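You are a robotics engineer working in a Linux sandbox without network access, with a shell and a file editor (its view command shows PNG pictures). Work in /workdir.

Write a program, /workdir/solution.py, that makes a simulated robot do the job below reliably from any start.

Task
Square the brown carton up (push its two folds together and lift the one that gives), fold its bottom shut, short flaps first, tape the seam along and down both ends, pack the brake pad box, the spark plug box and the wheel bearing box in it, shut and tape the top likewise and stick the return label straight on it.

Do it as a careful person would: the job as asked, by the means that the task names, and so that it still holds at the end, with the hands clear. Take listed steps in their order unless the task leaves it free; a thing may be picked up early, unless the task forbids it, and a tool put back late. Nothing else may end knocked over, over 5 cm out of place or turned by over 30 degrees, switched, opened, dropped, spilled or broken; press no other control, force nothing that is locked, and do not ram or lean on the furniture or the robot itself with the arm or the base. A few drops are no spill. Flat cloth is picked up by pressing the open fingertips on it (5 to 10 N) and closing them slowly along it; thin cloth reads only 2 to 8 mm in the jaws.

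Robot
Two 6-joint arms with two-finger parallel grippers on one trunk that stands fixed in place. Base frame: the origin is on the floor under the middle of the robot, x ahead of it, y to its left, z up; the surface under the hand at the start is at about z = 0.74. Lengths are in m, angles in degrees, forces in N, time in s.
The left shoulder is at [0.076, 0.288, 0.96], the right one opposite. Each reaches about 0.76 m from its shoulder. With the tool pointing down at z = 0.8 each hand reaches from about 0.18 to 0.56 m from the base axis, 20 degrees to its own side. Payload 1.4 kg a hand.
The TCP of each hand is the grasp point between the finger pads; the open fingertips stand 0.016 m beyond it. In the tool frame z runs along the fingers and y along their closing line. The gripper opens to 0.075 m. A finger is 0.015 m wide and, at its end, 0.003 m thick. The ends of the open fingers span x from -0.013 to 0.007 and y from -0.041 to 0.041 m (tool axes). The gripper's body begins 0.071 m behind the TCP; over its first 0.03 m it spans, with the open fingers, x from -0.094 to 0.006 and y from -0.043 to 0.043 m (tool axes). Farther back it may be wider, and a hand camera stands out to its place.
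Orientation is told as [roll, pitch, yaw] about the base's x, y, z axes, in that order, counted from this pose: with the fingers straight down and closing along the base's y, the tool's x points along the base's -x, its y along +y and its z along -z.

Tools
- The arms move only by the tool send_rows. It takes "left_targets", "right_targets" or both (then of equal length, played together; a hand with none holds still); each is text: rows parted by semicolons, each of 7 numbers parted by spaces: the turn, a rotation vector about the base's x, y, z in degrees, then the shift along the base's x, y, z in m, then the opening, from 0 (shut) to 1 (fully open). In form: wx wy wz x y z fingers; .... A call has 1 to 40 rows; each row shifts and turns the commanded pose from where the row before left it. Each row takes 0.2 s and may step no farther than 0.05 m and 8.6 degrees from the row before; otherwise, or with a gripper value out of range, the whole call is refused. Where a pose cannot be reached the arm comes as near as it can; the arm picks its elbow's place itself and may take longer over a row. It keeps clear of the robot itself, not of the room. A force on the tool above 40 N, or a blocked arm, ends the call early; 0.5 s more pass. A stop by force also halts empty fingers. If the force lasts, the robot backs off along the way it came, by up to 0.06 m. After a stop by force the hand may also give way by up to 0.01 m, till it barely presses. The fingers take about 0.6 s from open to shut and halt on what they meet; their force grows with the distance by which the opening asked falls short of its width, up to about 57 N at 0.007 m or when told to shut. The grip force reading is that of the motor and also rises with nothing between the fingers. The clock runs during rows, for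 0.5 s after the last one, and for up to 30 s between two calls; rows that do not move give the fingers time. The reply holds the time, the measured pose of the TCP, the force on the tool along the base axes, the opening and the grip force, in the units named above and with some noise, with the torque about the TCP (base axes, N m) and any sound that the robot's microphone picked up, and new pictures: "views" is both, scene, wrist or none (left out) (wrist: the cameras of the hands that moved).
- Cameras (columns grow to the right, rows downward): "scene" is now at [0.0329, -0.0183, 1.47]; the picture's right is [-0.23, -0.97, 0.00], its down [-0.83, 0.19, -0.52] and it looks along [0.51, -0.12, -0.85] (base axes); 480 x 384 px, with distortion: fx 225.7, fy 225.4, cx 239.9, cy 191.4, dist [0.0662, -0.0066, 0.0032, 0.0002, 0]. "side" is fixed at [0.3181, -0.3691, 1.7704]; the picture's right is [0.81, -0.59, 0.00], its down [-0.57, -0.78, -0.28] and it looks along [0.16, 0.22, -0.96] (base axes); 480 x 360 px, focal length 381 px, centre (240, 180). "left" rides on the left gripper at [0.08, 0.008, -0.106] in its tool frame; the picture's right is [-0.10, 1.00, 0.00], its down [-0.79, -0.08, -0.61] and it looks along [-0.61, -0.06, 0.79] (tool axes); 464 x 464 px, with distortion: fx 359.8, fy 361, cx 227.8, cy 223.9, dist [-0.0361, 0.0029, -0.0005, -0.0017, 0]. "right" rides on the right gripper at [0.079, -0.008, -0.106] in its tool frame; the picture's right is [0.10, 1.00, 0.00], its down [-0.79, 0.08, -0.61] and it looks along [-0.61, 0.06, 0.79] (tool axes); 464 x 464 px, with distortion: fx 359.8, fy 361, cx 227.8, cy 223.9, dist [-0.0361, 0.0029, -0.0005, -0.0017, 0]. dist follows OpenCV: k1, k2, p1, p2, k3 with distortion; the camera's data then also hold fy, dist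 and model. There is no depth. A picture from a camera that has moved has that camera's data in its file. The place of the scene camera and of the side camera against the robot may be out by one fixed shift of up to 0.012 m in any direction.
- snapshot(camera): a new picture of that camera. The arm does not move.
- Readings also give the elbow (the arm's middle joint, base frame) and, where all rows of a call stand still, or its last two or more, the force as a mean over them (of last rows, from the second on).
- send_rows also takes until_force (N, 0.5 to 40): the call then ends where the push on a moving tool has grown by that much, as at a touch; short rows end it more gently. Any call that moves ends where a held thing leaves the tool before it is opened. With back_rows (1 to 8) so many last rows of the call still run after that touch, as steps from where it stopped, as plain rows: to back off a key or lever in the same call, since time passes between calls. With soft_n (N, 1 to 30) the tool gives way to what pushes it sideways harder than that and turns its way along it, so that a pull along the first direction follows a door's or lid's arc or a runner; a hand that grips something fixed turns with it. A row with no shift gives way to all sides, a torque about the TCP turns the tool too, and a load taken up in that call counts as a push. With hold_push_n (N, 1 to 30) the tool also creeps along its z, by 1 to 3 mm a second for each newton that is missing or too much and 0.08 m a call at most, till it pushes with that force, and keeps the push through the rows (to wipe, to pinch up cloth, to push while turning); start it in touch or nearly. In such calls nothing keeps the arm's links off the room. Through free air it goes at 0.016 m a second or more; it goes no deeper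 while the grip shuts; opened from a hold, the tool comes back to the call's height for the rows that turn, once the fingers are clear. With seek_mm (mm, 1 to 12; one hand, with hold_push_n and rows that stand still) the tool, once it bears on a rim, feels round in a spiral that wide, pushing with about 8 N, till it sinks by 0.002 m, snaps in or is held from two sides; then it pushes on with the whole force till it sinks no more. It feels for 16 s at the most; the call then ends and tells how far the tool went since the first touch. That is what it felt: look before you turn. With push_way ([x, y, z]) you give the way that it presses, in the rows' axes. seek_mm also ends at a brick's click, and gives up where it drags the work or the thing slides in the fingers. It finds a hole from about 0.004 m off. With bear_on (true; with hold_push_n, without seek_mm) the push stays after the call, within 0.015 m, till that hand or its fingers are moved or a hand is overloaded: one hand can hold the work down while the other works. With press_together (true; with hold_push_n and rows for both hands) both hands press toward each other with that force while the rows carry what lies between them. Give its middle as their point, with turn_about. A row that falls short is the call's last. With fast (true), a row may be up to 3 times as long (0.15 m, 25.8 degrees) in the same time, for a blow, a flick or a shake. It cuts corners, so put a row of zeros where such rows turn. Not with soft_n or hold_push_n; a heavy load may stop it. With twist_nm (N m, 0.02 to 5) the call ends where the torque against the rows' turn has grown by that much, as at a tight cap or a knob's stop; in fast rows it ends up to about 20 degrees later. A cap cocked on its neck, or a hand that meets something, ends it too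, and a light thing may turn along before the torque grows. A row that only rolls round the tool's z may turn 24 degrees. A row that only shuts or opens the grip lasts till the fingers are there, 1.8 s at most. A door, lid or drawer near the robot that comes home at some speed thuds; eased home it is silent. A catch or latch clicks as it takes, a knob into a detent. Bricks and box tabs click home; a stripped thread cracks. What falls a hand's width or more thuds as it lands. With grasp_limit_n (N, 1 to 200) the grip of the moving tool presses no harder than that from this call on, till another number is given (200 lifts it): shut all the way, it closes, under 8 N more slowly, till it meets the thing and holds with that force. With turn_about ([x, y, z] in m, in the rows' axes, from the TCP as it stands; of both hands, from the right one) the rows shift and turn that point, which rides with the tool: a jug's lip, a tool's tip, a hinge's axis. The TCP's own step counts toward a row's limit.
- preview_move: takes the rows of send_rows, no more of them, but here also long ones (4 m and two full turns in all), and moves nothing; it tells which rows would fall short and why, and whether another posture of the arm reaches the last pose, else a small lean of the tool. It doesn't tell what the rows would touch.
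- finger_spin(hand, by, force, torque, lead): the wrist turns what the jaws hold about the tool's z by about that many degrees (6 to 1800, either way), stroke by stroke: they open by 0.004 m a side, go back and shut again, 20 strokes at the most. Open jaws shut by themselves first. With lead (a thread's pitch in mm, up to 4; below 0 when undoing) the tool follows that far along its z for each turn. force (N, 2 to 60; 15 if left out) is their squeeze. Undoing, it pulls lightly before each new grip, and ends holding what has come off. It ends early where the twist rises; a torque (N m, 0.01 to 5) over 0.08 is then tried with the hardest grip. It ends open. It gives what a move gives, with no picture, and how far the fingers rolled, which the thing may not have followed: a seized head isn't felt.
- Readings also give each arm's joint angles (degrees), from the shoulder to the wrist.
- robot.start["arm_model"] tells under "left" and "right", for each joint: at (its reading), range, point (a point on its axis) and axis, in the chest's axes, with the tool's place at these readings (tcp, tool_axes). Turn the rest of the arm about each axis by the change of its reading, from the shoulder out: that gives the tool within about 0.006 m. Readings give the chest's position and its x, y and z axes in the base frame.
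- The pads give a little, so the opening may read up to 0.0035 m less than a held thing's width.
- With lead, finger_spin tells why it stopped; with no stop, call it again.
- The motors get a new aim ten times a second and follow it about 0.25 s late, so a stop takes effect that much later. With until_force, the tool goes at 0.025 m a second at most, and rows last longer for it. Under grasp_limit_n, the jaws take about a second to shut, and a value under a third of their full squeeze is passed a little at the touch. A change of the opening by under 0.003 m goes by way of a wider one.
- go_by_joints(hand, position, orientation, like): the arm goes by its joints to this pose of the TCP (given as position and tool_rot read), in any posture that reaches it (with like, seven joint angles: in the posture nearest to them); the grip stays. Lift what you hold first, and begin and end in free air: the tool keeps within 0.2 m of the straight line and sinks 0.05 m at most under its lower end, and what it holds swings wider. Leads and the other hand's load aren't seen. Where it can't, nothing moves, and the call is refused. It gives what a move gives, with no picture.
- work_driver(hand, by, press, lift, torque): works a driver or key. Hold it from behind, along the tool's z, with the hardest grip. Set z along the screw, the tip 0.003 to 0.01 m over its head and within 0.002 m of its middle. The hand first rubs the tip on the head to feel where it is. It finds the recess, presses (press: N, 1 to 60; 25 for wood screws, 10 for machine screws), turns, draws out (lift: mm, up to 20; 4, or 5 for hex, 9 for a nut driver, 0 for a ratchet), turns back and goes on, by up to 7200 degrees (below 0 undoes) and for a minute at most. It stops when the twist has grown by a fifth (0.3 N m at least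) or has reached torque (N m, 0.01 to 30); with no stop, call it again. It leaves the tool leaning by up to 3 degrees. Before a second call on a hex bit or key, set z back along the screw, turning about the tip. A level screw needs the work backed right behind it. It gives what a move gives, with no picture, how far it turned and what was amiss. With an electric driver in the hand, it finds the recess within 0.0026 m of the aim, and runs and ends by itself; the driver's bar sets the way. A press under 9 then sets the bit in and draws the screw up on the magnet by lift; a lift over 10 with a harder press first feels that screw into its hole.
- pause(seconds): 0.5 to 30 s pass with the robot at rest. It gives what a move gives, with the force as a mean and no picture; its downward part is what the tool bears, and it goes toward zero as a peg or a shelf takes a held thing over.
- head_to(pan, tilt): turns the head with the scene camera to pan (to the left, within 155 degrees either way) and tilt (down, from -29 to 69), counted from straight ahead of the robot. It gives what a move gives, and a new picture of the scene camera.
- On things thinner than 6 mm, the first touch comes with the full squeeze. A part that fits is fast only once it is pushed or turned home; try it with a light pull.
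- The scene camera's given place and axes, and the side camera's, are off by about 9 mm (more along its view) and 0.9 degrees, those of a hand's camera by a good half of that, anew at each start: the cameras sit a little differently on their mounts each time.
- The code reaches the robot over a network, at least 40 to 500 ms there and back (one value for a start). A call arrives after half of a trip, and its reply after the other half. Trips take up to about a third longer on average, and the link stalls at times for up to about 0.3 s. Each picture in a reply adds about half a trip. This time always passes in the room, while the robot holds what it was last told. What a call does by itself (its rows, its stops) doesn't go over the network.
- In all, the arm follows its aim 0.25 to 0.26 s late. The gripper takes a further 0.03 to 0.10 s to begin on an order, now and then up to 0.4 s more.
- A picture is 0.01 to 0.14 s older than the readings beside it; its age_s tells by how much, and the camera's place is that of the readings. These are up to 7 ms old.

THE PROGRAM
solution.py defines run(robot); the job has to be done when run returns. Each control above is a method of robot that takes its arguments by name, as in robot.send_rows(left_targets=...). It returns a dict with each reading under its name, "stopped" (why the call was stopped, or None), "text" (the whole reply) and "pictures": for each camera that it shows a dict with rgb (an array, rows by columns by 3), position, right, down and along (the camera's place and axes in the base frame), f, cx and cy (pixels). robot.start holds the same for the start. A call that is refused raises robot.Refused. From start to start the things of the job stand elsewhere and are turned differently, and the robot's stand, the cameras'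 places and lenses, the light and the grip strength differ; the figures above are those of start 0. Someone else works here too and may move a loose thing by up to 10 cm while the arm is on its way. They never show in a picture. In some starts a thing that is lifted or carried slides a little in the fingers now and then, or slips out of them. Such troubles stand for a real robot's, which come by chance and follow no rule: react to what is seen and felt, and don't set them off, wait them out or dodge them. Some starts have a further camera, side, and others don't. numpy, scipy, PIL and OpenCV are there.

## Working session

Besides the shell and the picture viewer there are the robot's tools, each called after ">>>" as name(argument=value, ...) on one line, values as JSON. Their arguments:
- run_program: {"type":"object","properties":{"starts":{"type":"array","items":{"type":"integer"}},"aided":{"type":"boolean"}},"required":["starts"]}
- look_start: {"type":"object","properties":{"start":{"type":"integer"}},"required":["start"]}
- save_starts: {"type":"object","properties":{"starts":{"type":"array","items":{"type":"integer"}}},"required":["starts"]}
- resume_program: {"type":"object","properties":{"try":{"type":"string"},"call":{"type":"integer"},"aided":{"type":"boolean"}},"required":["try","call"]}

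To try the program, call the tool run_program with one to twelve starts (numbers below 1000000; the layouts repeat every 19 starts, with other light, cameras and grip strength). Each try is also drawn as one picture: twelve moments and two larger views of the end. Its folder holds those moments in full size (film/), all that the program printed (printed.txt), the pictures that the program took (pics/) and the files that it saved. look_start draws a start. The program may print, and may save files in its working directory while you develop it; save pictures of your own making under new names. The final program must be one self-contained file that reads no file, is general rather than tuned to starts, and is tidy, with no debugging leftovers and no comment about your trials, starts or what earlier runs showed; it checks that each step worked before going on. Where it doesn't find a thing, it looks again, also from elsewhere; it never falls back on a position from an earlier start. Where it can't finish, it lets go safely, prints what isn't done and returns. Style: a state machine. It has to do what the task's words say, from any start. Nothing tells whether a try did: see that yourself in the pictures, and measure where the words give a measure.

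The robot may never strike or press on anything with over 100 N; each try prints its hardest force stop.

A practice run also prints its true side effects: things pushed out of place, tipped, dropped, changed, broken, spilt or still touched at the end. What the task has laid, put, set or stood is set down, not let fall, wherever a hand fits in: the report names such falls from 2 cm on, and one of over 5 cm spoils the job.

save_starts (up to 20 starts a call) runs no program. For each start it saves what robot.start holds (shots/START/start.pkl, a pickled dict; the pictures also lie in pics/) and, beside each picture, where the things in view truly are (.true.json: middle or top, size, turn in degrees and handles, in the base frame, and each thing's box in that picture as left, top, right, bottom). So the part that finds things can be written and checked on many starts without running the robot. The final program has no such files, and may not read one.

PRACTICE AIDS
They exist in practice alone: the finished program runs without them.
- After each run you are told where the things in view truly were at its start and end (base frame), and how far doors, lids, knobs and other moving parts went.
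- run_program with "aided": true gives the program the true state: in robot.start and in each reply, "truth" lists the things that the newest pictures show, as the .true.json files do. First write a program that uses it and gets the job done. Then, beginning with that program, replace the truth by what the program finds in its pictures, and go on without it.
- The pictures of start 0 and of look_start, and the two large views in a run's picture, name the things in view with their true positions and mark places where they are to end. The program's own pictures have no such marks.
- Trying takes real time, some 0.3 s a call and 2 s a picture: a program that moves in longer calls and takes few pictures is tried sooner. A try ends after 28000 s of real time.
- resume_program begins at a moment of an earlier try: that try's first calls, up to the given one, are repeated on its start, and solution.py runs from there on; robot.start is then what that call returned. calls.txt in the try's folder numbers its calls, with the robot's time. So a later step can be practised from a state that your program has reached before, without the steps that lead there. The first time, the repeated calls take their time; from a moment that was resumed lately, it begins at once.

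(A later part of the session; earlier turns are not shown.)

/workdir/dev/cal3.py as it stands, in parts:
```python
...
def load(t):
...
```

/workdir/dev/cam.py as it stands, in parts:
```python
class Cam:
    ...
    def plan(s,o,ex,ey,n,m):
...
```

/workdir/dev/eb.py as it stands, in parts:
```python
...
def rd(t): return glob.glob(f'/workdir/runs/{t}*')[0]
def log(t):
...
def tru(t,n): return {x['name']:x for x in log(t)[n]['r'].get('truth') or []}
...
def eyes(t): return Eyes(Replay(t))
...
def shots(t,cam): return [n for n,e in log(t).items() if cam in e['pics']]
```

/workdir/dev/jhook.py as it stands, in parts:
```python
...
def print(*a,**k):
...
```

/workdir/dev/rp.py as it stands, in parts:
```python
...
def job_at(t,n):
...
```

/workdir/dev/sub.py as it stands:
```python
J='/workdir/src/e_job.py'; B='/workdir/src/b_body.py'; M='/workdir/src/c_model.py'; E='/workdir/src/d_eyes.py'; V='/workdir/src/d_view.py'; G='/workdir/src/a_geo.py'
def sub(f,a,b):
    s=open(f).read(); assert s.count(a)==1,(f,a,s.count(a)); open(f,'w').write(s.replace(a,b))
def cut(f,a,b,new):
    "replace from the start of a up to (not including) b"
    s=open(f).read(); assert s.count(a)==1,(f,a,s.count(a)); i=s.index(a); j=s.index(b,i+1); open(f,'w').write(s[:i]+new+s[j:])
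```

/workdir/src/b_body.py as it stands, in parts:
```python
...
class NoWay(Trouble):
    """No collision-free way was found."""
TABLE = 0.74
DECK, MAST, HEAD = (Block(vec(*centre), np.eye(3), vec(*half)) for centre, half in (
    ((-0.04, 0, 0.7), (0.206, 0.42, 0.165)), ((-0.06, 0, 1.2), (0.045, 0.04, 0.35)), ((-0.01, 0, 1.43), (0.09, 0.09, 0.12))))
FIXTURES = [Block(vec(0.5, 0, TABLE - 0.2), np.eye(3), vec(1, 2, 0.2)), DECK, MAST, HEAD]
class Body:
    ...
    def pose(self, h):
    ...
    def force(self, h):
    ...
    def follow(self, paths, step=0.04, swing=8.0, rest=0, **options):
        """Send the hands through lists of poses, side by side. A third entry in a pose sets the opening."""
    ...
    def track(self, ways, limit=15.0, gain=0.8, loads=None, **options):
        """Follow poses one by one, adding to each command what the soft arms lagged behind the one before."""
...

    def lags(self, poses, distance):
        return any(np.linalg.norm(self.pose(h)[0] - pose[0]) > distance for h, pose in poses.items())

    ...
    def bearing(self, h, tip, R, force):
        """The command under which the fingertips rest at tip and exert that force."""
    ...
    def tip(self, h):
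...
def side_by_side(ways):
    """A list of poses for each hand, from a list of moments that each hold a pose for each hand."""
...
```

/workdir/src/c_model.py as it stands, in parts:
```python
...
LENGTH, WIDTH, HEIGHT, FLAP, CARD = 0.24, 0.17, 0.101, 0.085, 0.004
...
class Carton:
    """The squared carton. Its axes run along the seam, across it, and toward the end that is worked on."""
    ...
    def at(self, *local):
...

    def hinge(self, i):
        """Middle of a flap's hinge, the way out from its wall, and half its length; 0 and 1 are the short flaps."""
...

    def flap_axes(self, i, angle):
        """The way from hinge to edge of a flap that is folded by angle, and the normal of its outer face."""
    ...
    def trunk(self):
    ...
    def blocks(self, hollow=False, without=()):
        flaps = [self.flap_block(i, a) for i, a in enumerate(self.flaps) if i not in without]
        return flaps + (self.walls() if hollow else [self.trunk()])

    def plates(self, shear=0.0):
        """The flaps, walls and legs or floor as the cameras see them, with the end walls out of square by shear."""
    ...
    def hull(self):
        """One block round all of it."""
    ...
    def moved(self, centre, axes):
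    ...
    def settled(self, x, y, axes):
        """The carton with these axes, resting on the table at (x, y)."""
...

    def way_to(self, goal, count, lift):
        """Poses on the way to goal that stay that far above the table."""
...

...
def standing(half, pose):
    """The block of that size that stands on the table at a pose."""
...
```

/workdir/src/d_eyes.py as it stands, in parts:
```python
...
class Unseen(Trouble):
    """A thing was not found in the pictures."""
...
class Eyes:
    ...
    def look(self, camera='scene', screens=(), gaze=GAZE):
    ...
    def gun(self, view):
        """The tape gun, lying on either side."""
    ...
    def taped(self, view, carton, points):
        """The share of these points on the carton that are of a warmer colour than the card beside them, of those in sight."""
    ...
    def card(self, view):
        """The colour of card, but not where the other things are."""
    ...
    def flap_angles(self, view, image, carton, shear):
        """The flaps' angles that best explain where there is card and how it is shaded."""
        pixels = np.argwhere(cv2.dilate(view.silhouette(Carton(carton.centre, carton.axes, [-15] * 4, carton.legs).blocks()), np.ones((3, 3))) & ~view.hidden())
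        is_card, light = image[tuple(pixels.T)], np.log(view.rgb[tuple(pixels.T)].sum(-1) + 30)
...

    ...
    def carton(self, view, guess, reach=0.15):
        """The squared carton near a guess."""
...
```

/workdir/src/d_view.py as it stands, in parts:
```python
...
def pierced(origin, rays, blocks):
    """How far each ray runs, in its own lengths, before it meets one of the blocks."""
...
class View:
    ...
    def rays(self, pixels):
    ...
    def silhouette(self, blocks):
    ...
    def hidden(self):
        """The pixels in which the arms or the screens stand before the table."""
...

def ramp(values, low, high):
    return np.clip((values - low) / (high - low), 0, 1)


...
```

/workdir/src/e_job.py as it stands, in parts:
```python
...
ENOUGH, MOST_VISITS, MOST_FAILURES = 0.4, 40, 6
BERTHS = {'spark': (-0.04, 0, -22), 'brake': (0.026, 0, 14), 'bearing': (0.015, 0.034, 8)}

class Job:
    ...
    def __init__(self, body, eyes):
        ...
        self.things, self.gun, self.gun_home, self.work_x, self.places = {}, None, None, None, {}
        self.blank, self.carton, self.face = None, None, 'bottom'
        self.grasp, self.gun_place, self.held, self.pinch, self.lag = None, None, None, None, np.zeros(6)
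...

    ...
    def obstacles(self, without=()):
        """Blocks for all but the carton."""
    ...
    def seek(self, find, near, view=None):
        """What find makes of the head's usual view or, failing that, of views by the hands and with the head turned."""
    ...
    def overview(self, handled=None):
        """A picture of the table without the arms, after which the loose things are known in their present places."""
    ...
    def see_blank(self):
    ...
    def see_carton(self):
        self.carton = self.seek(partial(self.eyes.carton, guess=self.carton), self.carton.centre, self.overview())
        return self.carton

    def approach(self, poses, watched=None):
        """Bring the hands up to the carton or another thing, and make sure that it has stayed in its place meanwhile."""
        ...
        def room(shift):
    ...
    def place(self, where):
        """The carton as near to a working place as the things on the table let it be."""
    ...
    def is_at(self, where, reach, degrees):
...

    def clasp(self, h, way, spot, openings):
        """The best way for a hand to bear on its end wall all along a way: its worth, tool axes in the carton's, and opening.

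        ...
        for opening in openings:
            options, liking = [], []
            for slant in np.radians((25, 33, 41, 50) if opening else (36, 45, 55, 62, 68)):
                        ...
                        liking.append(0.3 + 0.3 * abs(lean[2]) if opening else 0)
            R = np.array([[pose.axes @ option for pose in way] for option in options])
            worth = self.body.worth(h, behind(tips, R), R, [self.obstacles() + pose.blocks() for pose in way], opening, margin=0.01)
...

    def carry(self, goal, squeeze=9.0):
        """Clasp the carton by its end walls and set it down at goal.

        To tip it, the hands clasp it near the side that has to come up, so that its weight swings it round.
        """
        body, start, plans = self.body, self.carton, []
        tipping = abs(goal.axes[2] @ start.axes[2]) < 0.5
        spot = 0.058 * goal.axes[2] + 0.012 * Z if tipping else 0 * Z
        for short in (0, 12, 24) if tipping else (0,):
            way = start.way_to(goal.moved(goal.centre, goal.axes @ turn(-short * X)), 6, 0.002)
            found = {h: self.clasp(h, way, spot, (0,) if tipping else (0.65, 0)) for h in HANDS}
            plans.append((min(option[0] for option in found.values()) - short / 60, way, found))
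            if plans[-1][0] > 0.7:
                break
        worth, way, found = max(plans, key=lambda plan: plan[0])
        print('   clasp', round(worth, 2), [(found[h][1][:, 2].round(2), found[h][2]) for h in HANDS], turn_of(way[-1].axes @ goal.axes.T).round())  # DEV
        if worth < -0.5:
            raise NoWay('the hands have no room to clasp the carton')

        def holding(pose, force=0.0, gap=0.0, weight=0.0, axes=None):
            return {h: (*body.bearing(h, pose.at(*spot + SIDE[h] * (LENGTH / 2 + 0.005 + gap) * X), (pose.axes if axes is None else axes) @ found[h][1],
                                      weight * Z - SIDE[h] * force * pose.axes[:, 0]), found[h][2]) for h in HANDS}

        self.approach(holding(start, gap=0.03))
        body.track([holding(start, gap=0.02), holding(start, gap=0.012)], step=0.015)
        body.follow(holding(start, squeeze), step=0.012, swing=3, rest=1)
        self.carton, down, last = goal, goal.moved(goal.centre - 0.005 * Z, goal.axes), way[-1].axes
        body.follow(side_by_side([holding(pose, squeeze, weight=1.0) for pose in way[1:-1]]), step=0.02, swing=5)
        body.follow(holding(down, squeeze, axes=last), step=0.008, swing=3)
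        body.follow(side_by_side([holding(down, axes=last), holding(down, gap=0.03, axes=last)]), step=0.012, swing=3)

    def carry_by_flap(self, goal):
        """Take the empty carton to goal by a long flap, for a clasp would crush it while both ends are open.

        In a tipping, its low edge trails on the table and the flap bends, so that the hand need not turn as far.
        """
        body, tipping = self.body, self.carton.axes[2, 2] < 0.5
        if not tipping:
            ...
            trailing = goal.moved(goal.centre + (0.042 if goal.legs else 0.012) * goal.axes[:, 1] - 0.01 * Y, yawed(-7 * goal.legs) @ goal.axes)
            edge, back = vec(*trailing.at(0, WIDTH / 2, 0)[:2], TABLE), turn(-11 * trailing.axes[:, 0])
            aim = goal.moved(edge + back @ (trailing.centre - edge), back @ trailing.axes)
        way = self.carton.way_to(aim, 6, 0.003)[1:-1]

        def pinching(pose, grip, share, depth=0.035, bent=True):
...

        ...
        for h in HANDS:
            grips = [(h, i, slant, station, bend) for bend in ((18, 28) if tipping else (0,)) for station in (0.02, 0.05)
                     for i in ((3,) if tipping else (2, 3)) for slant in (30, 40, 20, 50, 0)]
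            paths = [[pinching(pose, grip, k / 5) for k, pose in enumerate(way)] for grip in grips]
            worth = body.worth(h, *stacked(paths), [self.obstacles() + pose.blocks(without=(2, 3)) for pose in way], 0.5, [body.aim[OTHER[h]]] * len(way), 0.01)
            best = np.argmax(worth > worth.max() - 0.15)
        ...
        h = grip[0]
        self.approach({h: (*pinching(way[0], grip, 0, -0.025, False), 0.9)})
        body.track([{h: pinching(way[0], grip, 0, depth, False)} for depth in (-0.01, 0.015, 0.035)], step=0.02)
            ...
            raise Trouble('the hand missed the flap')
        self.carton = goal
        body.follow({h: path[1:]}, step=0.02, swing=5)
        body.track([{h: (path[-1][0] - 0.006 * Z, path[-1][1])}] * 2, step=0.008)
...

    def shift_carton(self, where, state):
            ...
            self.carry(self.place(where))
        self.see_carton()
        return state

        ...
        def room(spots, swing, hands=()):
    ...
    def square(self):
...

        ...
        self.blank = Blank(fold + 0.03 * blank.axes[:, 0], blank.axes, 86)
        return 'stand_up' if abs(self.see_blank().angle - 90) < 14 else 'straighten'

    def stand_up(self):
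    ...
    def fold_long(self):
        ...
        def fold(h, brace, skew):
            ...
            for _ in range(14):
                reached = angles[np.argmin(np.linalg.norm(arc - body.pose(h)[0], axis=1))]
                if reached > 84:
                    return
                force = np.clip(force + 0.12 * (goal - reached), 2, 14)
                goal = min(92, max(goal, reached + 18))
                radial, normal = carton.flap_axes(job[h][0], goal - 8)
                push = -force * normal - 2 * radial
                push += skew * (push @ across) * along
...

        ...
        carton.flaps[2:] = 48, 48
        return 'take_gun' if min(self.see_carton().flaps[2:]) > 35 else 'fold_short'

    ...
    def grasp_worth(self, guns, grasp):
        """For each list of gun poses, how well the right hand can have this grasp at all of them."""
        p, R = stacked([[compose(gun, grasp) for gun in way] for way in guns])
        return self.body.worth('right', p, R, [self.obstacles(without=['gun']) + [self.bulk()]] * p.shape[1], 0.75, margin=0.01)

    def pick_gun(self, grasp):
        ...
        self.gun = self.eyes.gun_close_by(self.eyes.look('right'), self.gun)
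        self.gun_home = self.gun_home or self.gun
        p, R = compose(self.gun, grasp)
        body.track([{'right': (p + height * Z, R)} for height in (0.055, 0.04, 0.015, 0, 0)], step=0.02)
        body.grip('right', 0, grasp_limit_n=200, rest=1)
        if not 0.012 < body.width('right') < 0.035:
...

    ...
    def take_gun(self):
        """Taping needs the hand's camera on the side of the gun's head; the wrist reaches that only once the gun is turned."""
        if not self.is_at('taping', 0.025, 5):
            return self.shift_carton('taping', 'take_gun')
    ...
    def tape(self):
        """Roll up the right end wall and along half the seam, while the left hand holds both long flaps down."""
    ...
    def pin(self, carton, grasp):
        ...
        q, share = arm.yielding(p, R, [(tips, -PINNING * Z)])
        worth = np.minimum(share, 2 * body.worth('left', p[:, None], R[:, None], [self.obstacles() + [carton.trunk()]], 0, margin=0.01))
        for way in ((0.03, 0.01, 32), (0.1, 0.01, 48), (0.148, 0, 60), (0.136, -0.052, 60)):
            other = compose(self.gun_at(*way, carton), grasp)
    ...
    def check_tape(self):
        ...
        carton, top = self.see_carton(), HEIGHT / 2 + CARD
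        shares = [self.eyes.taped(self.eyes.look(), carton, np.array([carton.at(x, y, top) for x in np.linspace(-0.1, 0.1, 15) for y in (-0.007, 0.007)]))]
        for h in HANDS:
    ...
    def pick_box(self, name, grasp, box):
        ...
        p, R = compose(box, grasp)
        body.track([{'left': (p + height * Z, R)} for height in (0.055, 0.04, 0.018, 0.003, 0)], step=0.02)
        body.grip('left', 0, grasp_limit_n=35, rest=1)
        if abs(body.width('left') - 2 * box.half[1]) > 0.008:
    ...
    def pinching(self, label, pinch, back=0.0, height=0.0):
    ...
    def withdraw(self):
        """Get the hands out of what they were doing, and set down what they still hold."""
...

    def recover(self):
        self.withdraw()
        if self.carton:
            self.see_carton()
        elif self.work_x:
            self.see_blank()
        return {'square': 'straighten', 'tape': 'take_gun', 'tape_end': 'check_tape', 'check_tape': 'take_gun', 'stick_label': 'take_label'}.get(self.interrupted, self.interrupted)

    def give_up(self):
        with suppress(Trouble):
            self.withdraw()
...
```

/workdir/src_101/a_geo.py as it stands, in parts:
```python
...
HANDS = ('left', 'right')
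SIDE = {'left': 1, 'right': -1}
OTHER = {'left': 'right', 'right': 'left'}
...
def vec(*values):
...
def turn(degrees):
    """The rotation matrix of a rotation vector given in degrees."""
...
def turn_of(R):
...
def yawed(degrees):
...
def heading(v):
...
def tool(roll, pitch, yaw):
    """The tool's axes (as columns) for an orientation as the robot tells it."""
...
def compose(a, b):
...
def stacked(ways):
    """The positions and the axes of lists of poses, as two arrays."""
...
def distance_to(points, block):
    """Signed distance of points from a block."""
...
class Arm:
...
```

```bash
cd /workdir; cat > /tmp/t.py <<'E'
exec(open('/workdir/dev/rp.py').read())
for t in ('101_start25','101_start20'):
    for k,v in tru(t,42).items():
        if 'now' not in v: print(k,v.get('centre'),v.get('size'),v.get('foot_top_z'))
    J,E=job_at(t,100); print(E.table[:,0].round(2).tolist())
t='101_start20'; J,E=job_at(t,448); B=E.body
print(J.gun)
for n in range(441,460):
    e=log(t)[n]; B.reading=e['r']; p,R=B.pose('right'); q=B.arms['right'].angles(p,R)[0]
    print(n,e['name'][:4],B.tip('right').round(3),B.force('right').round(),np.degrees(q).round(),np.degrees(B.arms['right'].angles(np.array(e['state']['right'][0]),tool(*e['state']['right'][1]))[0]).round())
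E
python3 /tmp/t.py | cut -c1-220; grep -i -A3 "side effect\|pushed\|hardest" runs/101_start25/printed.txt | head
```

```text
brown carton [0.46, -0.11, 0.742] [0.24, 0.101, 0.004] [0.74, 0.743]
brake pad box [0.331, 0.242, 0.757] [0.105, 0.054, 0.034] [0.74, 0.774]
brown carton inside None [0.228, 0.158] None
spark plug box [0.457, 0.072, 0.753] [0.09, 0.048, 0.026] [0.74, 0.766]
wheel bearing box [0.469, 0.172, 0.752] [0.054, 0.054, 0.024] [0.74, 0.764]
return label [0.585, 0.14, 0.815] [0.076, 0.114, 0.0] [0.814, 0.816]
red tape gun [0.484, -0.531, 0.769] [0.307, 0.125, 0.058] [0.74, 0.798]
[[0.9900000095367432, 0.3199999928474426], [0.9900000095367432, 0.3799999952316284], [0.9800000190734863, 0.3799999952316284], [0.9800000190734863, 0.38999998569488525], [0.9599999785423279, 0.38999998569488525], [0.9100
brown carton [0.377, -0.145, 0.742] [0.24, 0.101, 0.004] [0.74, 0.743]
brake pad box [0.348, 0.084, 0.757] [0.105, 0.054, 0.034] [0.74, 0.774]
brown carton inside None [0.228, 0.158] None
spark plug box [0.363, 0.253, 0.753] [0.09, 0.048, 0.026] [0.74, 0.766]
wheel bearing box [0.492, 0.275, 0.752] [0.054, 0.054, 0.024] [0.74, 0.764]
return label [0.535, 0.14, 0.815] [0.076, 0.114, 0.0] [0.814, 0.816]
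red tape gun [0.434, -0.531, 0.769] [0.307, 0.125, 0.058] [0.74, 0.798]
[[0.9200000166893005, 0.3100000023841858], [0.9200000166893005, 0.36000001430511475], [0.9200000166893005, 0.3799999952316284], [0.9100000262260437, 0.38999998569488525], [0.8999999761581421, 0.38999998569488525], [0.860
(array([ 0.4488, -0.6345,  0.7689]), array([[ 0.8126, -0.5828,  0.    ],
       [ 0.5828,  0.8126,  0.    ],
       [ 0.    ,  0.    ,  1.    ]]))
441 snap [ 0.172 -0.552  1.008] [ 0. -1.  1.] [-66.  -3.  83.  86.   3.   8.] [-66.  -3.  84.  84.   2.   6.]
442 snap [ 0.172 -0.552  1.008] [ 0. -1.  1.] [-66.  -3.  83.  86.   3.   8.] [-66.  -3.  84.  84.   2.   6.]
443 send [ 0.397 -0.681  0.845] [-1.  3. -0.] [-60.  66.  21.  94.  19. -81.] [-59.  71.  15.  96.  20. -84.]
444 snap [ 0.397 -0.681  0.845] [-1.  3. -0.] [-60.  66.  21.  94.  19. -81.] [-59.  71.  15.  96.  20. -84.]
445 send [ 0.39  -0.694  0.809] [-1.  3. -0.] [-61.  72.  19.  93.  19. -82.] [-62.  74.  15.  93.  20. -82.]
446 send [ 0.394 -0.701  0.798] [-1.  2.  0.] [-61.  73.  19.  90.  19. -82.] [-62.  76.  15.  90.  20. -82.]
447 send [ 0.392 -0.698  0.766] [-0.  1. -0.] [-62.  74.  24.  84.  20. -82.] [-62.  77.  21.  85.  21. -82.]
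448 send [ 0.39  -0.691  0.75 ] [-1.  4.  0.] [-62.  74.  28.  81.  21. -82.] [-62.  74.  28.  81.  21. -82.]
449 send [ 0.39  -0.691  0.75 ] [-2.  4.  0.] [-62.  74.  28.  81.  21. -82.] [-62.  74.  28.  81.  21. -82.]
450 send [ 0.379 -0.689  0.898] [ 2. -3.  0.] [-62.  59.  23.  98.  20. -83.] [-63.  59.  21.  98.  20. -83.]
451 send [ 0.378 -0.689  0.898] [ 1. -2.  0.] [-62.  60.  22.  98.  20. -83.] [-63.  59.  21.  98.  20. -83.]
452 send [ 0.175 -0.55   1.001] [ 0. -1.  2.] [-66.  -3.  85.  84.   2.   4.] [-66.  -3.  84.  84.   2.   6.]
453 go_b [ 0.175 -0.552  1.001] [ 1. -2.  2.] [-66.  -3.  85.  84.   2.   5.] [-66.  -3.  84.  84.   2.   6.]
454 go_b [ 0.174 -0.552  1.001] [ 0.  0. -1.] [-66.  -3.  85.  84.   2.   5.] [-66.  -3.  84.  84.   2.   6.]
455 snap [ 0.174 -0.552  1.001] [ 0.  0. -1.] [-66.  -3.  85.  84.   2.   5.] [-66.  -3.  84.  84.   2.   6.]
456 snap [ 0.174 -0.552  1.001] [ 0.  0. -1.] [-66.  -3.  85.  84.   2.   5.] [-66.  -3.  84.  84.   2.   6.]
457 send [ 0.403 -0.684  0.845] [-2.  4.  0.] [-60.  69.  16.  97.  19. -83.] [-59.  71.  15.  96.  20. -84.]
458 snap [ 0.403 -0.684  0.845] [-2.  4.  0.] [-60.  69.  16.  97.  19. -83.] [-59.  71.  15.  96.  20. -84.]
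459 send [ 0.393 -0.701  0.813] [-1.  1.  0.] [-61.  73.  15.  94.  19. -83.] [-62.  74.  15.  93.  20. -83.]
```

```bash
cd /workdir; cat > /tmp/t.py <<'E'
exec(open('/workdir/dev/rp.py').read())
for t,n0,n1 in (('101_start26',503,509),('098_start10',472,478)):
    M=pickle.load(open(rd(t)+'/marks.pkl','rb')); m=[m for m in M if m['n']<n1][-1]
    J,E=job_at(t,m['n']); B=E.body; print(t,m['state'],J.carton.centre,heading(J.carton.axes[:,0]),J.places['taping'])
    J.approach=lambda *a:None; B.track=lambda *a,**k:None; calls=[]; B.follow=lambda p,**k:calls.append(p)
    J.carry(J.place('taping')); B.reading=log(t)[n1]['r']
    for h in HANDS:
        print(h,'stop',B.pose(h)[0],np.degrees(B.arms[h].angles(*B.pose(h))[0]).round())
        for p in calls[1][h]:
            q=B.arms[h].angles(*p[:2])[0]; c,r=B.arms[h].spheres(q,hand_spheres(p[2])); g=(distance_to(c,DECK)-r)[:-2]
            print('   ',p[0],np.degrees(q).round(),g.min().round(3),g.argmin())
E
python3 /tmp/t.py | cut -c1-220
```

```text
101_start26 take_gun [ 0.3923 -0.1766  0.7925] 61.79071092800785 [0.405, -0.1825, 130.33333333333334]
   clasp 0.08 [(array([-0.84, -0.19, -0.51]), 0.65), (array([ 0.37, -0.32, -0.87]), 0)] [0. 0. 0.]
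left stop [ 0.3215 -0.0761  0.7983] [-57.  31. 118. -24.   5.   3.]
    [ 0.4255 -0.0865  0.8205] [-33.  52.  69.  37. -63. -88.] 0.132 54
    [ 0.4088 -0.0772  0.8275] [-35.  40.  94.   1. -54. -65.] 0.151 54
    [ 0.3923 -0.0767  0.8389] [-40.  34. 109. -23. -39. -47.] 0.134 47
    [ 0.3733 -0.0847  0.851 ] [-47.  31. 118. -37. -20. -34.] 0.095 47
    [ 0.3516 -0.0984  0.8564] [-56.  30. 120. -41.   2. -21.] 0.073 47
    [ 0.3305 -0.1143  0.8512] [-65.  31. 115. -34.  23.  -8.] 0.057 43
right stop [ 0.4843 -0.2944  0.8129] [-5. 50. 59. 73. 27. 50.]
    [ 0.3471 -0.2656  0.8271] [ -8.   2. 135.  12.  22. -20.] 0.033 43
    [ 0.3618 -0.2731  0.8203] [-11.  12. 123.  23.  29.  -4.] 0.052 43
    [ 0.381  -0.2743  0.8167] [-11.  22. 110.  36.  33.  11.] 0.081 43
    [ 0.4026 -0.2706  0.8151] [-9. 31. 95. 50. 35. 24.] 0.119 43
    [ 0.4248 -0.2628  0.8148] [-6. 41. 78. 65. 36. 36.] 0.15 54
    [ 0.4462 -0.2515  0.8154] [-3. 52. 60. 81. 35. 48.] 0.133 54
098_start10 take_gun [ 0.3914 -0.1771  0.7925] 62.76963006305167 [0.405, -0.1825, 130.33333333333334]
   clasp 0.27 [(array([-0.84, -0.  , -0.54]), 0.65), (array([ 0.37, -0.32, -0.87]), 0)] [0. 0. 0.]
left stop [ 0.315  -0.0774  0.7931] [-58.  31. 118. -25.   6.   4.]
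    [ 0.4284 -0.089   0.8216] [-33.  67.  36.  73. -63. -86.] 0.102 54
    [ 0.4117 -0.0774  0.8264] [-33.  47.  74.  30. -59. -61.] 0.139 54
    [ 0.3964 -0.0743  0.8348] [-36.  37.  96.  -1. -48. -39.] 0.155 54
    [ 0.3802 -0.0801  0.8466] [-41.  31. 110. -22. -33. -22.] 0.136 47
    [ 0.3613 -0.0932  0.8568] [-49.  29. 117. -34. -13.  -8.] 0.102 47
    [ 0.3412 -0.1102  0.8584] [-58.  28. 117. -35.   8.   5.] 0.064 43
right stop [ 0.4802 -0.2903  0.8095] [-5. 50. 59. 74. 27. 49.]
    [ 0.3468 -0.2669  0.8264] [ -9.   2. 135.  13.  22. -18.] 0.033 43
    [ 0.3619 -0.2737  0.82  ] [-11.  12. 123.  24.  29.  -3.] 0.052 43
    [ 0.3812 -0.2745  0.8166] [-11.  22. 109.  37.  33.  11.] 0.082 43
    [ 0.4028 -0.2706  0.8151] [-9. 31. 94. 51. 35. 24.] 0.12 43
    [ 0.4249 -0.2628  0.8148] [-6. 41. 78. 66. 36. 37.] 0.149 54
    [ 0.4462 -0.2514  0.8154] [-3. 52. 60. 81. 35. 48.] 0.133 54
```

```bash
cd /workdir; cat > /tmp/p.py <<'E'
exec(open('/workdir/dev/sub.py').read())
sub(B,"((-0.04, 0, 0.7), (0.206, 0.42, 0.165))","((-0.04, 0, 0.7), (0.209, 0.42, 0.168))")
sub(B,'''    def lags(self''','''    def descend(self, h, pose):
        """Lower a hand round a thing on the table, the last of the way slowly."""
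        lag = self.track([{h: (pose[0] + height * Z, pose[1])} for height in (0.055, 0.04, 0.02)], step=0.02)
        self.track([{h: (pose[0] + height * Z, pose[1])} for height in (0.008, 0.002)], loads=lag, step=0.005)

    def lags(self''')
sub(J,"        body.track([{'right': (p + height * Z, R)} for height in (0.055, 0.04, 0.015, 0, 0)], step=0.02)\n","        body.descend('right', compose(self.gun, grasp))\n")
sub(J,"        self.gun_home = self.gun_home or self.gun\n        p, R = compose(self.gun, grasp)\n","        self.gun_home = self.gun_home or self.gun\n")
sub(J,"        body.track([{'left': (p + height * Z, R)} for height in (0.055, 0.04, 0.018, 0.003, 0)], step=0.02)\n","        body.descend('left', (p, R))\n")
sub(J,"p, R = stacked([[compose(gun, grasp) for gun in way] for way in guns])","p, R = stacked([[compose((gun[0] + height * Z, gun[1]), grasp) for gun in way for height in (0, 0.06)] for way in guns])")
# tipping
sub(M,'''    def way_to(self''','''    def propped(self, angle):
        """The carton tilted back by that angle about its lowest edge on the side of its open end, or else of its y."""
        centre, axes, half = self.hull()
        side = 2 if abs(axes[2, 2]) < 0.5 else 1
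        edge, tilt = (centre + half[side] * axes[:, side]) * (1, 1, 0) + TABLE * Z, turn(angle * np.cross(Z, axes[:, side]))
        return self.moved(edge + tilt @ (self.centre - edge), tilt @ self.axes)

    def way_to(self''')
cut(J,"    def clasp(self, h, way","            options, liking",'''    def clasp(self, h, way, frames, spot, openings):
        """The best way for a hand to bear on its end wall all along a way: its worth, tool axes in the frames', and opening.

        Two fingertips across the wall keep the carton from turning and shearing; shut fingers reach farther round.
        """
        gaps, way, frames = [0.008] * len(way) + [0.035] * 2, [*way, way[0], way[-1]], np.array([*frames, frames[0], frames[-1]])
        tips, found = np.array([pose.at(*spot + SIDE[h] * (LENGTH / 2 + gap) * X) for pose, gap in zip(way, gaps)]), []
        for opening in openings:
''')
sub(J,"R = np.array([[pose.axes @ option for pose in way] for option in options])","R = frames @ np.array(options)[:, None]")
cut(J,"    def carry(self, goal","\n    def carry_by_flap",'''    def carry(self, goal, squeeze=9.0):
        """Clasp the carton by its end walls and set it down at goal, or half way there if the hands have little room.

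        To tip it, they clasp it near the side that has to come up, so that its weight swings it round, and roll it down.
        """
        body, start, plans = self.body, self.carton, []
        if abs(goal.axes[2] @ start.axes[2]) < 0.5:
            spot, openings = 0.058 * goal.axes[2] + 0.012 * Z, (0,)
            way = start.way_to(goal.propped(30), 5, 0.014) + [goal.propped(angle) for angle in (15, 0)]
            ways = [(way, most, (90 - most) / 100) for most in (90, 75, 62, 52)]
        else:
            spot, openings, way = 0 * Z, (0.65, 0), start.way_to(goal, 7, 0.003)
            ways = [(way, 180, 0), (start.way_to(start.way_to(goal, 3, 0)[2], 5, 0.003), 180, 0.35)]
        for way, most, drawback in ways:
            swings = [turn_of(pose.axes @ start.axes.T) for pose in way]
            frames = [turn(swing * most / max(np.linalg.norm(swing), most)) @ start.axes for swing in swings]
            found = {h: self.clasp(h, way, frames, spot, openings) for h in HANDS}
            plans.append((min(option[0] for option in found.values()) - drawback, way, frames, found))
            if plans[-1][0] + drawback > 0.7:
                break
        worth, way, frames, found = max(plans, key=lambda plan: plan[0])
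        print('   clasp', [round(p[0], 2) for p in plans], [(found[h][1][:, 2].round(2), found[h][2]) for h in HANDS])  # DEV
        if worth < -0.6:
            raise NoWay('the hands have no room to clasp the carton')

        def holding(k, force=0.0, gap=0.0, weight=0.0, height=0.0):
            tips = {h: way[k].at(*spot + SIDE[h] * (LENGTH / 2 + 0.005 + gap) * X) + height * Z for h in HANDS}
            return {h: (*body.bearing(h, tips[h], frames[k] @ found[h][1], weight * Z - SIDE[h] * force * way[k].axes[:, 0]), found[h][2]) for h in HANDS}

        self.approach(holding(0, gap=0.03))
        body.track([holding(0, gap=0.02), holding(0, gap=0.012)], step=0.015)
        body.follow(holding(0, squeeze), step=0.012, swing=3, rest=1)
        self.former, self.carton = start, way[-1]
        body.follow(side_by_side([holding(k, squeeze, weight=1.0) for k in range(1, len(way) - 1)]), step=0.012, swing=4)
        body.follow(holding(-1, squeeze, height=-0.005), step=0.008, swing=3)
        body.follow(side_by_side([holding(-1, height=-0.005), holding(-1, gap=0.03, height=-0.005)]), step=0.012, swing=3)
''')
sub(J,'''            edge, back = vec(*trailing.at(0, WIDTH / 2, 0)[:2], TABLE), turn(-11 * trailing.axes[:, 0])
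            aim = goal.moved(edge + back @ (trailing.centre - edge), back @ trailing.axes)
''','''            aim = trailing.propped(11)
''')
sub(J,'''            paths = [[pinching(pose, grip, k / 5) for k, pose in enumerate(way)] for grip in grips]
            worth = body.worth(h, *stacked(paths), [self.obstacles() + pose.blocks(without=(2, 3)) for pose in way], 0.5, [body.aim[OTHER[h]]] * len(way), 0.01)''',
'''            paths = [[pinching(way[0], grip, 0, -0.025, False)] + [pinching(pose, grip, k / 5) for k, pose in enumerate(way)] for grip in grips]
            scenes = [self.obstacles() + pose.blocks(without=(2, 3)) for pose in way[:1] + way]
            worth = body.worth(h, *stacked(paths), scenes, 0.7, [body.aim[OTHER[h]]] * len(scenes), 0.012)''')
sub(J,"for station in (0.02, 0.05)\n","for station in (0.02, 0.05, 0.075)\n")
sub(J,"self.approach({h: (*pinching(way[0], grip, 0, -0.025, False), 0.9)})","self.approach({h: (*path[0], 0.9)})")
sub(J,"        self.carton = goal\n        body.follow({h: path[1:]}","        self.former, self.carton = self.carton, goal\n        body.follow({h: path[2:]}")
sub(J,"self.blank, self.carton, self.face = None, None, 'bottom'","self.blank, self.carton, self.former, self.face = None, None, None, 'bottom'")
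# long flaps
sub(J,'''                reached = angles[np.argmin(np.linalg.norm(arc - body.pose(h)[0], axis=1))]
                if reached > 84:
                    return
''','''                k = np.argmin(np.linalg.norm(arc - body.pose(h)[0], axis=1))
                slid = max((arc[k] - body.pose(h)[0]) @ carton.flap_axes(job[h][0], angles[k])[0] - 0.005, 0)
                reached = angles[k] - 1000 * slid
                if reached > 84:
                    return
                if slid > 0.03:
                    break
''')
sub(J,"push = -force * normal - 2 * radial","push = -force * normal + (250 * slid - 2) * radial")
sub(J,"return 'take_gun' if min(self.see_carton().flaps[2:]) > 35 else 'fold_short'","self.see_carton()\n        return 'take_gun'")
sub(J,'''        if not self.is_at('taping', 0.025, 5):''','''        if min(self.carton.flaps[2:]) < 35:
            return 'fold_long'
        if not self.is_at('taping', 0.025, 5):''')
sub(J,"        worth = np.minimum(share, 2 * body.worth('left', p[:, None], R[:, None], [self.obstacles() + [carton.trunk()]], 0, margin=0.01))\n",
"        worth = 2 * body.worth('left', p[:, None], R[:, None], [self.obstacles() + [carton.trunk()]], 0, margin=0.01)\n        worth = np.min([worth, share, arm.room(p, R) / 11, arm.room(*arm.chain(q)[:2]) / 8], axis=0)\n")
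E
python3 /tmp/p.py; cat > dev/hyp.py <<'E'
# which attitude does the carton have? compare hypotheses on recorded pictures
exec(open('/workdir/dev/rp.py').read())
import os
def cases(runs):
    for t in runs:
        M=pickle.load(open(rd(t)+'/marks.pkl','rb'))
        for a,b in zip(M,M[1:]):
            if a['state'] in('stand_up','turn_over') and b['state']!='recover' and b['n']>a['n']:
                J0,_=job_at(t,a['n']); J,E=job_at(t,b['n']); n=max(k for k in shots(t,'scene') if k<=b['n'])
                v=look(E,n); v.screens=[DECK,*J.obstacles()]; K=J.carton; x,y=K.centre[:2]; ax=yawed(heading(K.axes[:,0]))
                legs=a['state']=='stand_up'
                H={'open':Carton(0*Z,ax,legs=legs).settled(x,y,ax),'lying':Carton(0*Z,ax,legs=legs).settled(x,y,ax@turn(-90*X))}
                if not legs: H['taped']=Carton(0*Z,ax,legs=False).settled(x,y,ax@turn(180*X))
                yield t,n,K,H,v,E
E
grep -n "self.carton = Carton(middle" -B4 -A6 src/e_job.py; python3 - <<'E'
exec(open('/workdir/dev/rp.py').read())
g=Carton(0*Z,np.eye(3),legs=False).settled(.39,-.15,yawed(90)@turn(-90*X)); print(g.axes,g.centre)
for a in (30,15,0): p=g.propped(a); print(a,p.centre,p.axes[:,2],p.at(*0.058*g.axes[2]+0.012*Z))
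g=g.settled(.39,-.15,yawed(90)); p=g.propped(11); print(p.centre,p.axes[:,2])
edge, back = vec(*g.at(0, WIDTH / 2, 0)[:2], TABLE), turn(-11 * g.axes[:, 0]); print(edge + back @ (g.centre - edge),(back@g.axes)[:,2])
E
```

```text
424-
425-    def stand_up(self):
426-        blank = self.blank
427-        middle = blank_block(blank).centre
428:        self.carton = Carton(middle, blank.axes @ turn(-90 * X)).settled(*middle[:2], blank.axes @ turn(-90 * X))
429-        self.carry_by_flap(self.place('short flaps'))
430-        self.see_carton()
431-        return 'fold_short'
432-
433-    # ------------------------------------------------------------ states: shutting
434-
[[ 0. -0. -1.]
 [ 1.  0.  0.]
 [ 0. -1.  0.]] [ 0.39  -0.15   0.827]
30 [ 0.3281 -0.15    0.8841] [-0.866  0.    -0.5  ] [ 0.2887 -0.15    0.9283]
15 [ 0.3628 -0.15    0.8596] [-0.9659  0.     -0.2588] [ 0.3362 -0.15    0.9125]
0 [ 0.39  -0.15   0.827] [-1.  0.  0.] [ 0.378 -0.15   0.885]
[ 0.3784 -0.15    0.8081] [-0.1908  0.      0.9816]
[ 0.3784 -0.15    0.8078] [-0.1908  0.      0.9816]
```

```bash
cd /workdir; cat > /tmp/p.py <<'E'
exec(open('/workdir/dev/sub.py').read())
sub(J,"start.way_to(goal.propped(30), 5, 0.014) + [goal.propped(angle) for angle in (15, 0)]","start.way_to(goal.propped(18), 6, 0.018) + [goal.propped(9), goal]")
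sub(V,"\n\ndef ramp(",'''

class Shading:
    """Rates how well blocks explain where a picture shows card and how that is lit, round some given blocks."""

    def __init__(self, view, image, around):
        pixels = np.argwhere(cv2.dilate(view.silhouette(around), np.ones((3, 3))) & ~view.hidden())
        self.is_card, self.light = image[tuple(pixels.T)], np.log(view.rgb[tuple(pixels.T)].sum(-1) + 30)
        self.origin, self.rays = view.pose[0], view.rays(pixels[:, ::-1].astype(float))

    def cast(self, blocks, behind=None):
        """For each pixel, the depth and the normal of the nearest face of these blocks and of an earlier cast."""
        depths, normals = behind or (np.full(len(self.rays), np.inf), 0 * self.rays)
        for block in blocks:
            depth = pierced(self.origin, self.rays, [block])
            spot = (self.origin + np.minimum(depth, 9)[:, None] * self.rays - block.centre) @ block.axes / block.half
            face = np.argmax(np.abs(spot), axis=1)
            normal = block.axes.T[face] * np.sign(spot[np.arange(len(face)), face])[:, None]
            depths, normals = np.minimum(depth, depths), np.where((depth < depths)[:, None], normal, normals)
        return depths, normals

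    def cost(self, cast, rim):
        """Light depends on a face's normal, and fades below the height of the rim."""
        seen = np.isfinite(cast[0])
        both = seen & (self.is_card > 0.5)
        sunk, normal = np.minimum(self.origin[2] + cast[0][both] * self.rays[both, 2] - rim, 0)[:, None], cast[1][both]
        terms = np.c_[np.ones(both.sum()), normal, normal[:, 2:] * sunk, sunk]
        weights = np.linalg.solve(terms.T @ terms + 1e-3 * np.eye(6), terms.T @ self.light[both])
        return (np.abs(self.is_card - seen).sum() + np.minimum(((terms @ weights - self.light[both]) / 0.4) ** 2, 1).sum()) / max(len(seen), 1)


def ramp(''')
cut(E,"        pixels = np.argwhere(cv2.dilate(view.silhouette(Carton(","        return flaps\n",'''        shading, flaps = Shading(view, image, Carton(carton.centre, carton.axes, [-15] * 4, carton.legs).blocks()), list(carton.flaps)
        body = shading.cast(carton.plates(shear)[4:] + [standing(vec(LENGTH, WIDTH, CARD) / 2, (carton.centre, carton.axes))])

        def flap(i, angle):
            return Carton(carton.centre, carton.axes, [angle] * 4).plates(shear)[i]

        for i in (2, 3, 0, 1):
            if i < 2 and min(flaps[2:]) > 35:
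                break
            rest = shading.cast([flap(k, flaps[k]) for k in range(4) if k != i], body)
            angles = np.arange(-12, 105 if i < 2 else 89 if carton.flaps[i] > 35 else 65, 4.0)
            costs = [shading.cost(shading.cast([flap(i, angle)], rest), carton.at(0, 0, HEIGHT / 2)[2]) for angle in angles]
            flaps[i] = float(angles[np.argmin(costs + 0.008 * np.minimum(np.abs(angles - carton.flaps[i]) / 30, 1))])
''')
E
python3 /tmp/p.py; cat > /tmp/t.py <<'E'
exec(open('/workdir/dev/hyp.py').read())
for t,n,K,H,v,E in cases(['101_start%d'%k for k in (19,20,22,25,26,28)]+['098_start10','100_start11']):
    im=E.card(v); F={}
    for k,g in H.items():
        try: F[k]=E.carton(v,g)
        except Unseen: pass
    S=Shading(v,im,[b for c in F.values() for b in c.blocks()])
    print(t,n,'%.0f'%K.axes[2,2],K.legs,' '.join('%s %.3f%s'%(k,S.cost(S.cast(c.plates()),TABLE+.186),np.round(c.flaps).astype(int) if k=='open' else '') for k,c in F.items()))
E
time python3 /tmp/t.py
```

```text
101_start19 154 1 True open 0.157[ 1  1 -2  3]
101_start19 327 1 True open 0.385[92 -2 -2  1] lying 0.116 taped 0.085
101_start19 339 0 False open 0.326[40  5 -6 64] lying 0.157 taped 0.197
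101_start19 352 1 False open 0.175[ 0  1  0 -1] lying 0.358 taped 0.354
101_start20 110 1 True open 0.132[ 3  1 -2  0]
101_start20 269 1 True open 0.343[87 -1 -3  3] lying 0.120 taped 0.107
101_start20 281 0 False open 0.425[2 4 0 0] lying 0.243 taped 0.232
101_start20 294 1 False open 0.139[1 1 0 1] lying 0.322 taped 0.316
101_start22 113 1 True open 0.207[ 2  1 -2  8]
101_start22 282 1 True open 0.239[92  1 -4 64] lying 0.114 taped 0.115
101_start22 294 0 False open 0.307[-2  8 -2 64] lying 0.150 taped 0.201
101_start22 308 1 False open 0.177[2 2 0 3] lying 0.390 taped 0.386
101_start25 111 1 True open 0.230[ 3  0 -5  7]
101_start26 187 1 True open 0.169[ 2  3 -3  8]
101_start26 342 1 True open 0.235[92  1 -3 64] lying 0.111 taped 0.093
101_start26 354 0 False open 0.284[ 0  7 -2 60] lying 0.140 taped 0.175
101_start26 368 1 False open 0.175[1 3 0 3] lying 0.349 taped 0.353
101_start28 108 1 True open 0.132[ 2  2 -2  6]
101_start28 277 1 True open 0.253[ 3  1 -3 64] lying 0.122 taped 0.107
101_start28 289 0 False open 0.387[87  0 -4  3] lying 0.123 taped 0.108
101_start28 315 1 False open 0.231[92 96 -5 64] taped 0.106
098_start10 123 1 True open 0.132[ 5 -1 -3  5]
098_start10 311 1 True open 0.308[88 -1 -4  3] lying 0.107 taped 0.094
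098_start10 323 0 False open 0.404[80  5 -2 -2] lying 0.148 taped 0.206
098_start10 336 1 False open 0.143[ 4  1 -2  1] lying 0.298 taped 0.297
100_start11 142 1 True open 0.149[ 3  1 -4  8]
100_start11 310 1 True open 0.121[ 3  0 -4 64] lying 0.116 taped 0.113
100_start11 322 0 False open 0.278[ 1  5 -4  0] lying 0.200 taped 0.213
100_start11 335 1 False open 0.127[ 1  3 -4  4] lying 0.301 taped 0.287
real	0m46.942s
user	1m10.610s
sys	0m4.507s
```

```bash
cd /workdir; cat > /tmp/p.py <<'E'
exec(open('/workdir/dev/sub.py').read())
s=open(E).read()+'''
    def likeliest_carton(self, view, guesses):
        """The carton as the best of some guesses leads to it. One that stands on its open end has to show its tape."""
        found = []
        for guess in guesses:
            with suppress(Unseen):
                found.append(self.carton(view, guess))
        if not found:
            raise Unseen('the carton is not seen as it should be')
        shading = Shading(view, self.card(view), [block for carton in found for block in carton.blocks()])
        costs = [shading.cost(shading.cast(carton.plates()), TABLE + HEIGHT + FLAP) + 0.02 * k for k, carton in enumerate(found)]
        for k, carton in enumerate(found):
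            if carton.axes[2, 2] < -0.5:
                costs[k] += 0.2 - 0.4 * self.taped(view, carton, carton.seam(-1))
        return found[np.argmin(costs)]
'''
open(E,'w').write(s)
sub(M,'''    def hinge(self, i):''','''    def seam(self, end=1):
        """Points along both sides of the seam at the end that is worked on, or at the other."""
        return np.array([self.at(x, y, end * (HEIGHT / 2 + CARD)) for x in np.linspace(-0.1, 0.1, 15) for y in (-0.007, 0.007)])

    def hinge(self, i):''')
sub(J,"np.array([carton.at(x, y, top) for x in np.linspace(-0.1, 0.1, 15) for y in (-0.007, 0.007)]))]","carton.seam())]")
sub(J,"        self.carton = self.seek(partial(self.eyes.carton, guess=self.carton), self.carton.centre, self.overview())\n",
'''        """Find the carton where it should be or, after it was carried, as it was before."""
        guesses = [carton for carton in (self.carton, self.former) if carton]
        self.carton, self.former = self.seek(partial(self.eyes.likeliest_carton, guesses=guesses), self.carton.centre, self.overview()), None
''')
sub(J,"        return 'stand_up' if abs(self.see_blank().angle - 90) < 14 else 'straighten'\n","""        return 'check_square'

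    def check_square(self):
        return 'stand_up' if abs(self.see_blank().angle - 90) < 14 else 'straighten'
""")
sub(J,'''        self.see_carton()
        return 'fold_short'

    # ---''','''        return 'check_standing'

    def check_standing(self):
        with suppress(Unseen):
            if self.see_carton().axes[2, 2] > 0.5:
                return 'fold_short'
        self.carton = self.former = None
        return 'check_square'

    # ---''')
cut(J,"    def recover(self):","\n    def give_up",'''    def recover(self):
        self.withdraw()
        if self.interrupted not in ('survey', 'stand_up', 'check_standing'):
            self.see_carton() if self.carton else self.see_blank()
        return RETRIES.get(self.interrupted, self.interrupted)
''')
sub(J,"BERTHS = ","RETRIES = {'square': 'straighten', 'stand_up': 'check_standing', 'tape': 'take_gun', 'tape_end': 'check_tape',\n           'check_tape': 'take_gun', 'stick_label': 'take_label'}\nBERTHS = ")
E
python3 /tmp/p.py; grep -n "def carton\|eyes.carton\|Eyes.carton\|E.carton" dev/dry*.py dev/*.sh | head; cat dev/dryall.sh; cat dev/dry.py | head -70
```

```text
dev/dry3.py:38:    def carton(s,v,guess,*a): return guess
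#!/bin/bash
cd /workdir; export OMP_NUM_THREADS=1
python3 dev/dry3.py ${A:-0,2,4,6,8,10,12,14,16,18} "$@" > /tmp/d0.txt 2>&1 &
python3 dev/dry3.py ${B:-1,3,5,7,9,11,13,15,17} "$@" > /tmp/d1.txt 2>&1; wait; cat /tmp/d0.txt /tmp/d1.txt | grep -v '^The label'
import sys,pickle,os,numpy as np
os.makedirs('/tmp/dry',exist_ok=True); src=open('/workdir/solution.py').read(); os.chdir('/tmp/dry')
G={}; exec(src,G); Kin,rv,R2rpy,rpy2R,ARM=[G[k] for k in('Kin','rv','R2rpy','rpy2R','ARM')]
G['Bot'].show=lambda s,h:None
class Fake:
    class Refused(Exception): pass
    def __init__(s,a):
        if a[0].isdigit() and len(a)==1: s.start=pickle.load(open(f'/workdir/shots/{a[0]}/start.pkl','rb'))
        else:
            import glob
            L=pickle.load(open(glob.glob(f'/workdir/runs/{a[0]}_*/log.pkl')[0],'rb')); e=[e for e in L if e['n']==int(a[1])][0]; s.start=dict(e['r'],pictures={})
        s.k={h:Kin(ARM[h]) for h in ARM}; s.r=dict(s.start); s.n=0
        s.c={h:(np.array(s.r[h+'_position']),rpy2R(s.r[h+'_tool_rot'])) for h in ARM}
        s.q={h:np.array(s.r[h+'_joint angles'])[[0,1,3,4,5,6]] for h in ARM}
    def out(s,cam=None):
        s.n+=1
        for h in ARM:
            s.r[h+'_position']=list(s.c[h][0]); s.r[h+'_tool_rot']=list(R2rpy(s.c[h][1])); s.r[h+'_joint angles']=[*s.q[h][:2],0,*s.q[h][2:]]
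        s.r['pictures']={cam:dict(rgb=np.zeros((8,8,3),np.uint8))} if cam else {}; s.r['stopped']=None
        return dict(s.r)
    def send_rows(s,**k):
        for h in ARM:
            if h+'_targets' in k:
                bad=[]
                for i,row in enumerate(k[h+'_targets'].split(';')):
                    x=np.array(row.split(),float); s.c[h]=(s.c[h][0]+x[3:6],rv(x[:3])@s.c[h][1])
                    s.q[h],a,b=s.k[h].ik(*s.c[h],s.q[h])
                    if a>0.001 or b>0.5: bad.append((i,round(a,3),round(b),s.q[h].round()))
                print(s.n+1,h,s.c[h][0].round(3),s.q[h].round(),'BAD %d %s'%(len(bad),max(bad,key=lambda b:b[1]+b[2]/300)) if bad else '')
        return s.out()
    def go_by_joints(s,hand,position,orientation,like=None):
        s.c[hand]=(np.array(position),rpy2R(orientation)); q0=s.q[hand] if like is None else np.array(like)[[0,1,3,4,5,6]]
        s.q[hand],a,b=s.k[hand].ik(*s.c[hand],q0); print(s.n+1,'jump',hand,s.q[hand].round(),'BAD %.3f %.0f'%(a,b) if a>.001 or b>.5 else '')
        return s.out()
    def snapshot(s,camera): return s.out(camera)
    def pause(s,seconds): return s.out()
    def head_to(s,pan,tilt): return s.out('scene')
G['run'](Fake(sys.argv[1:]))
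```

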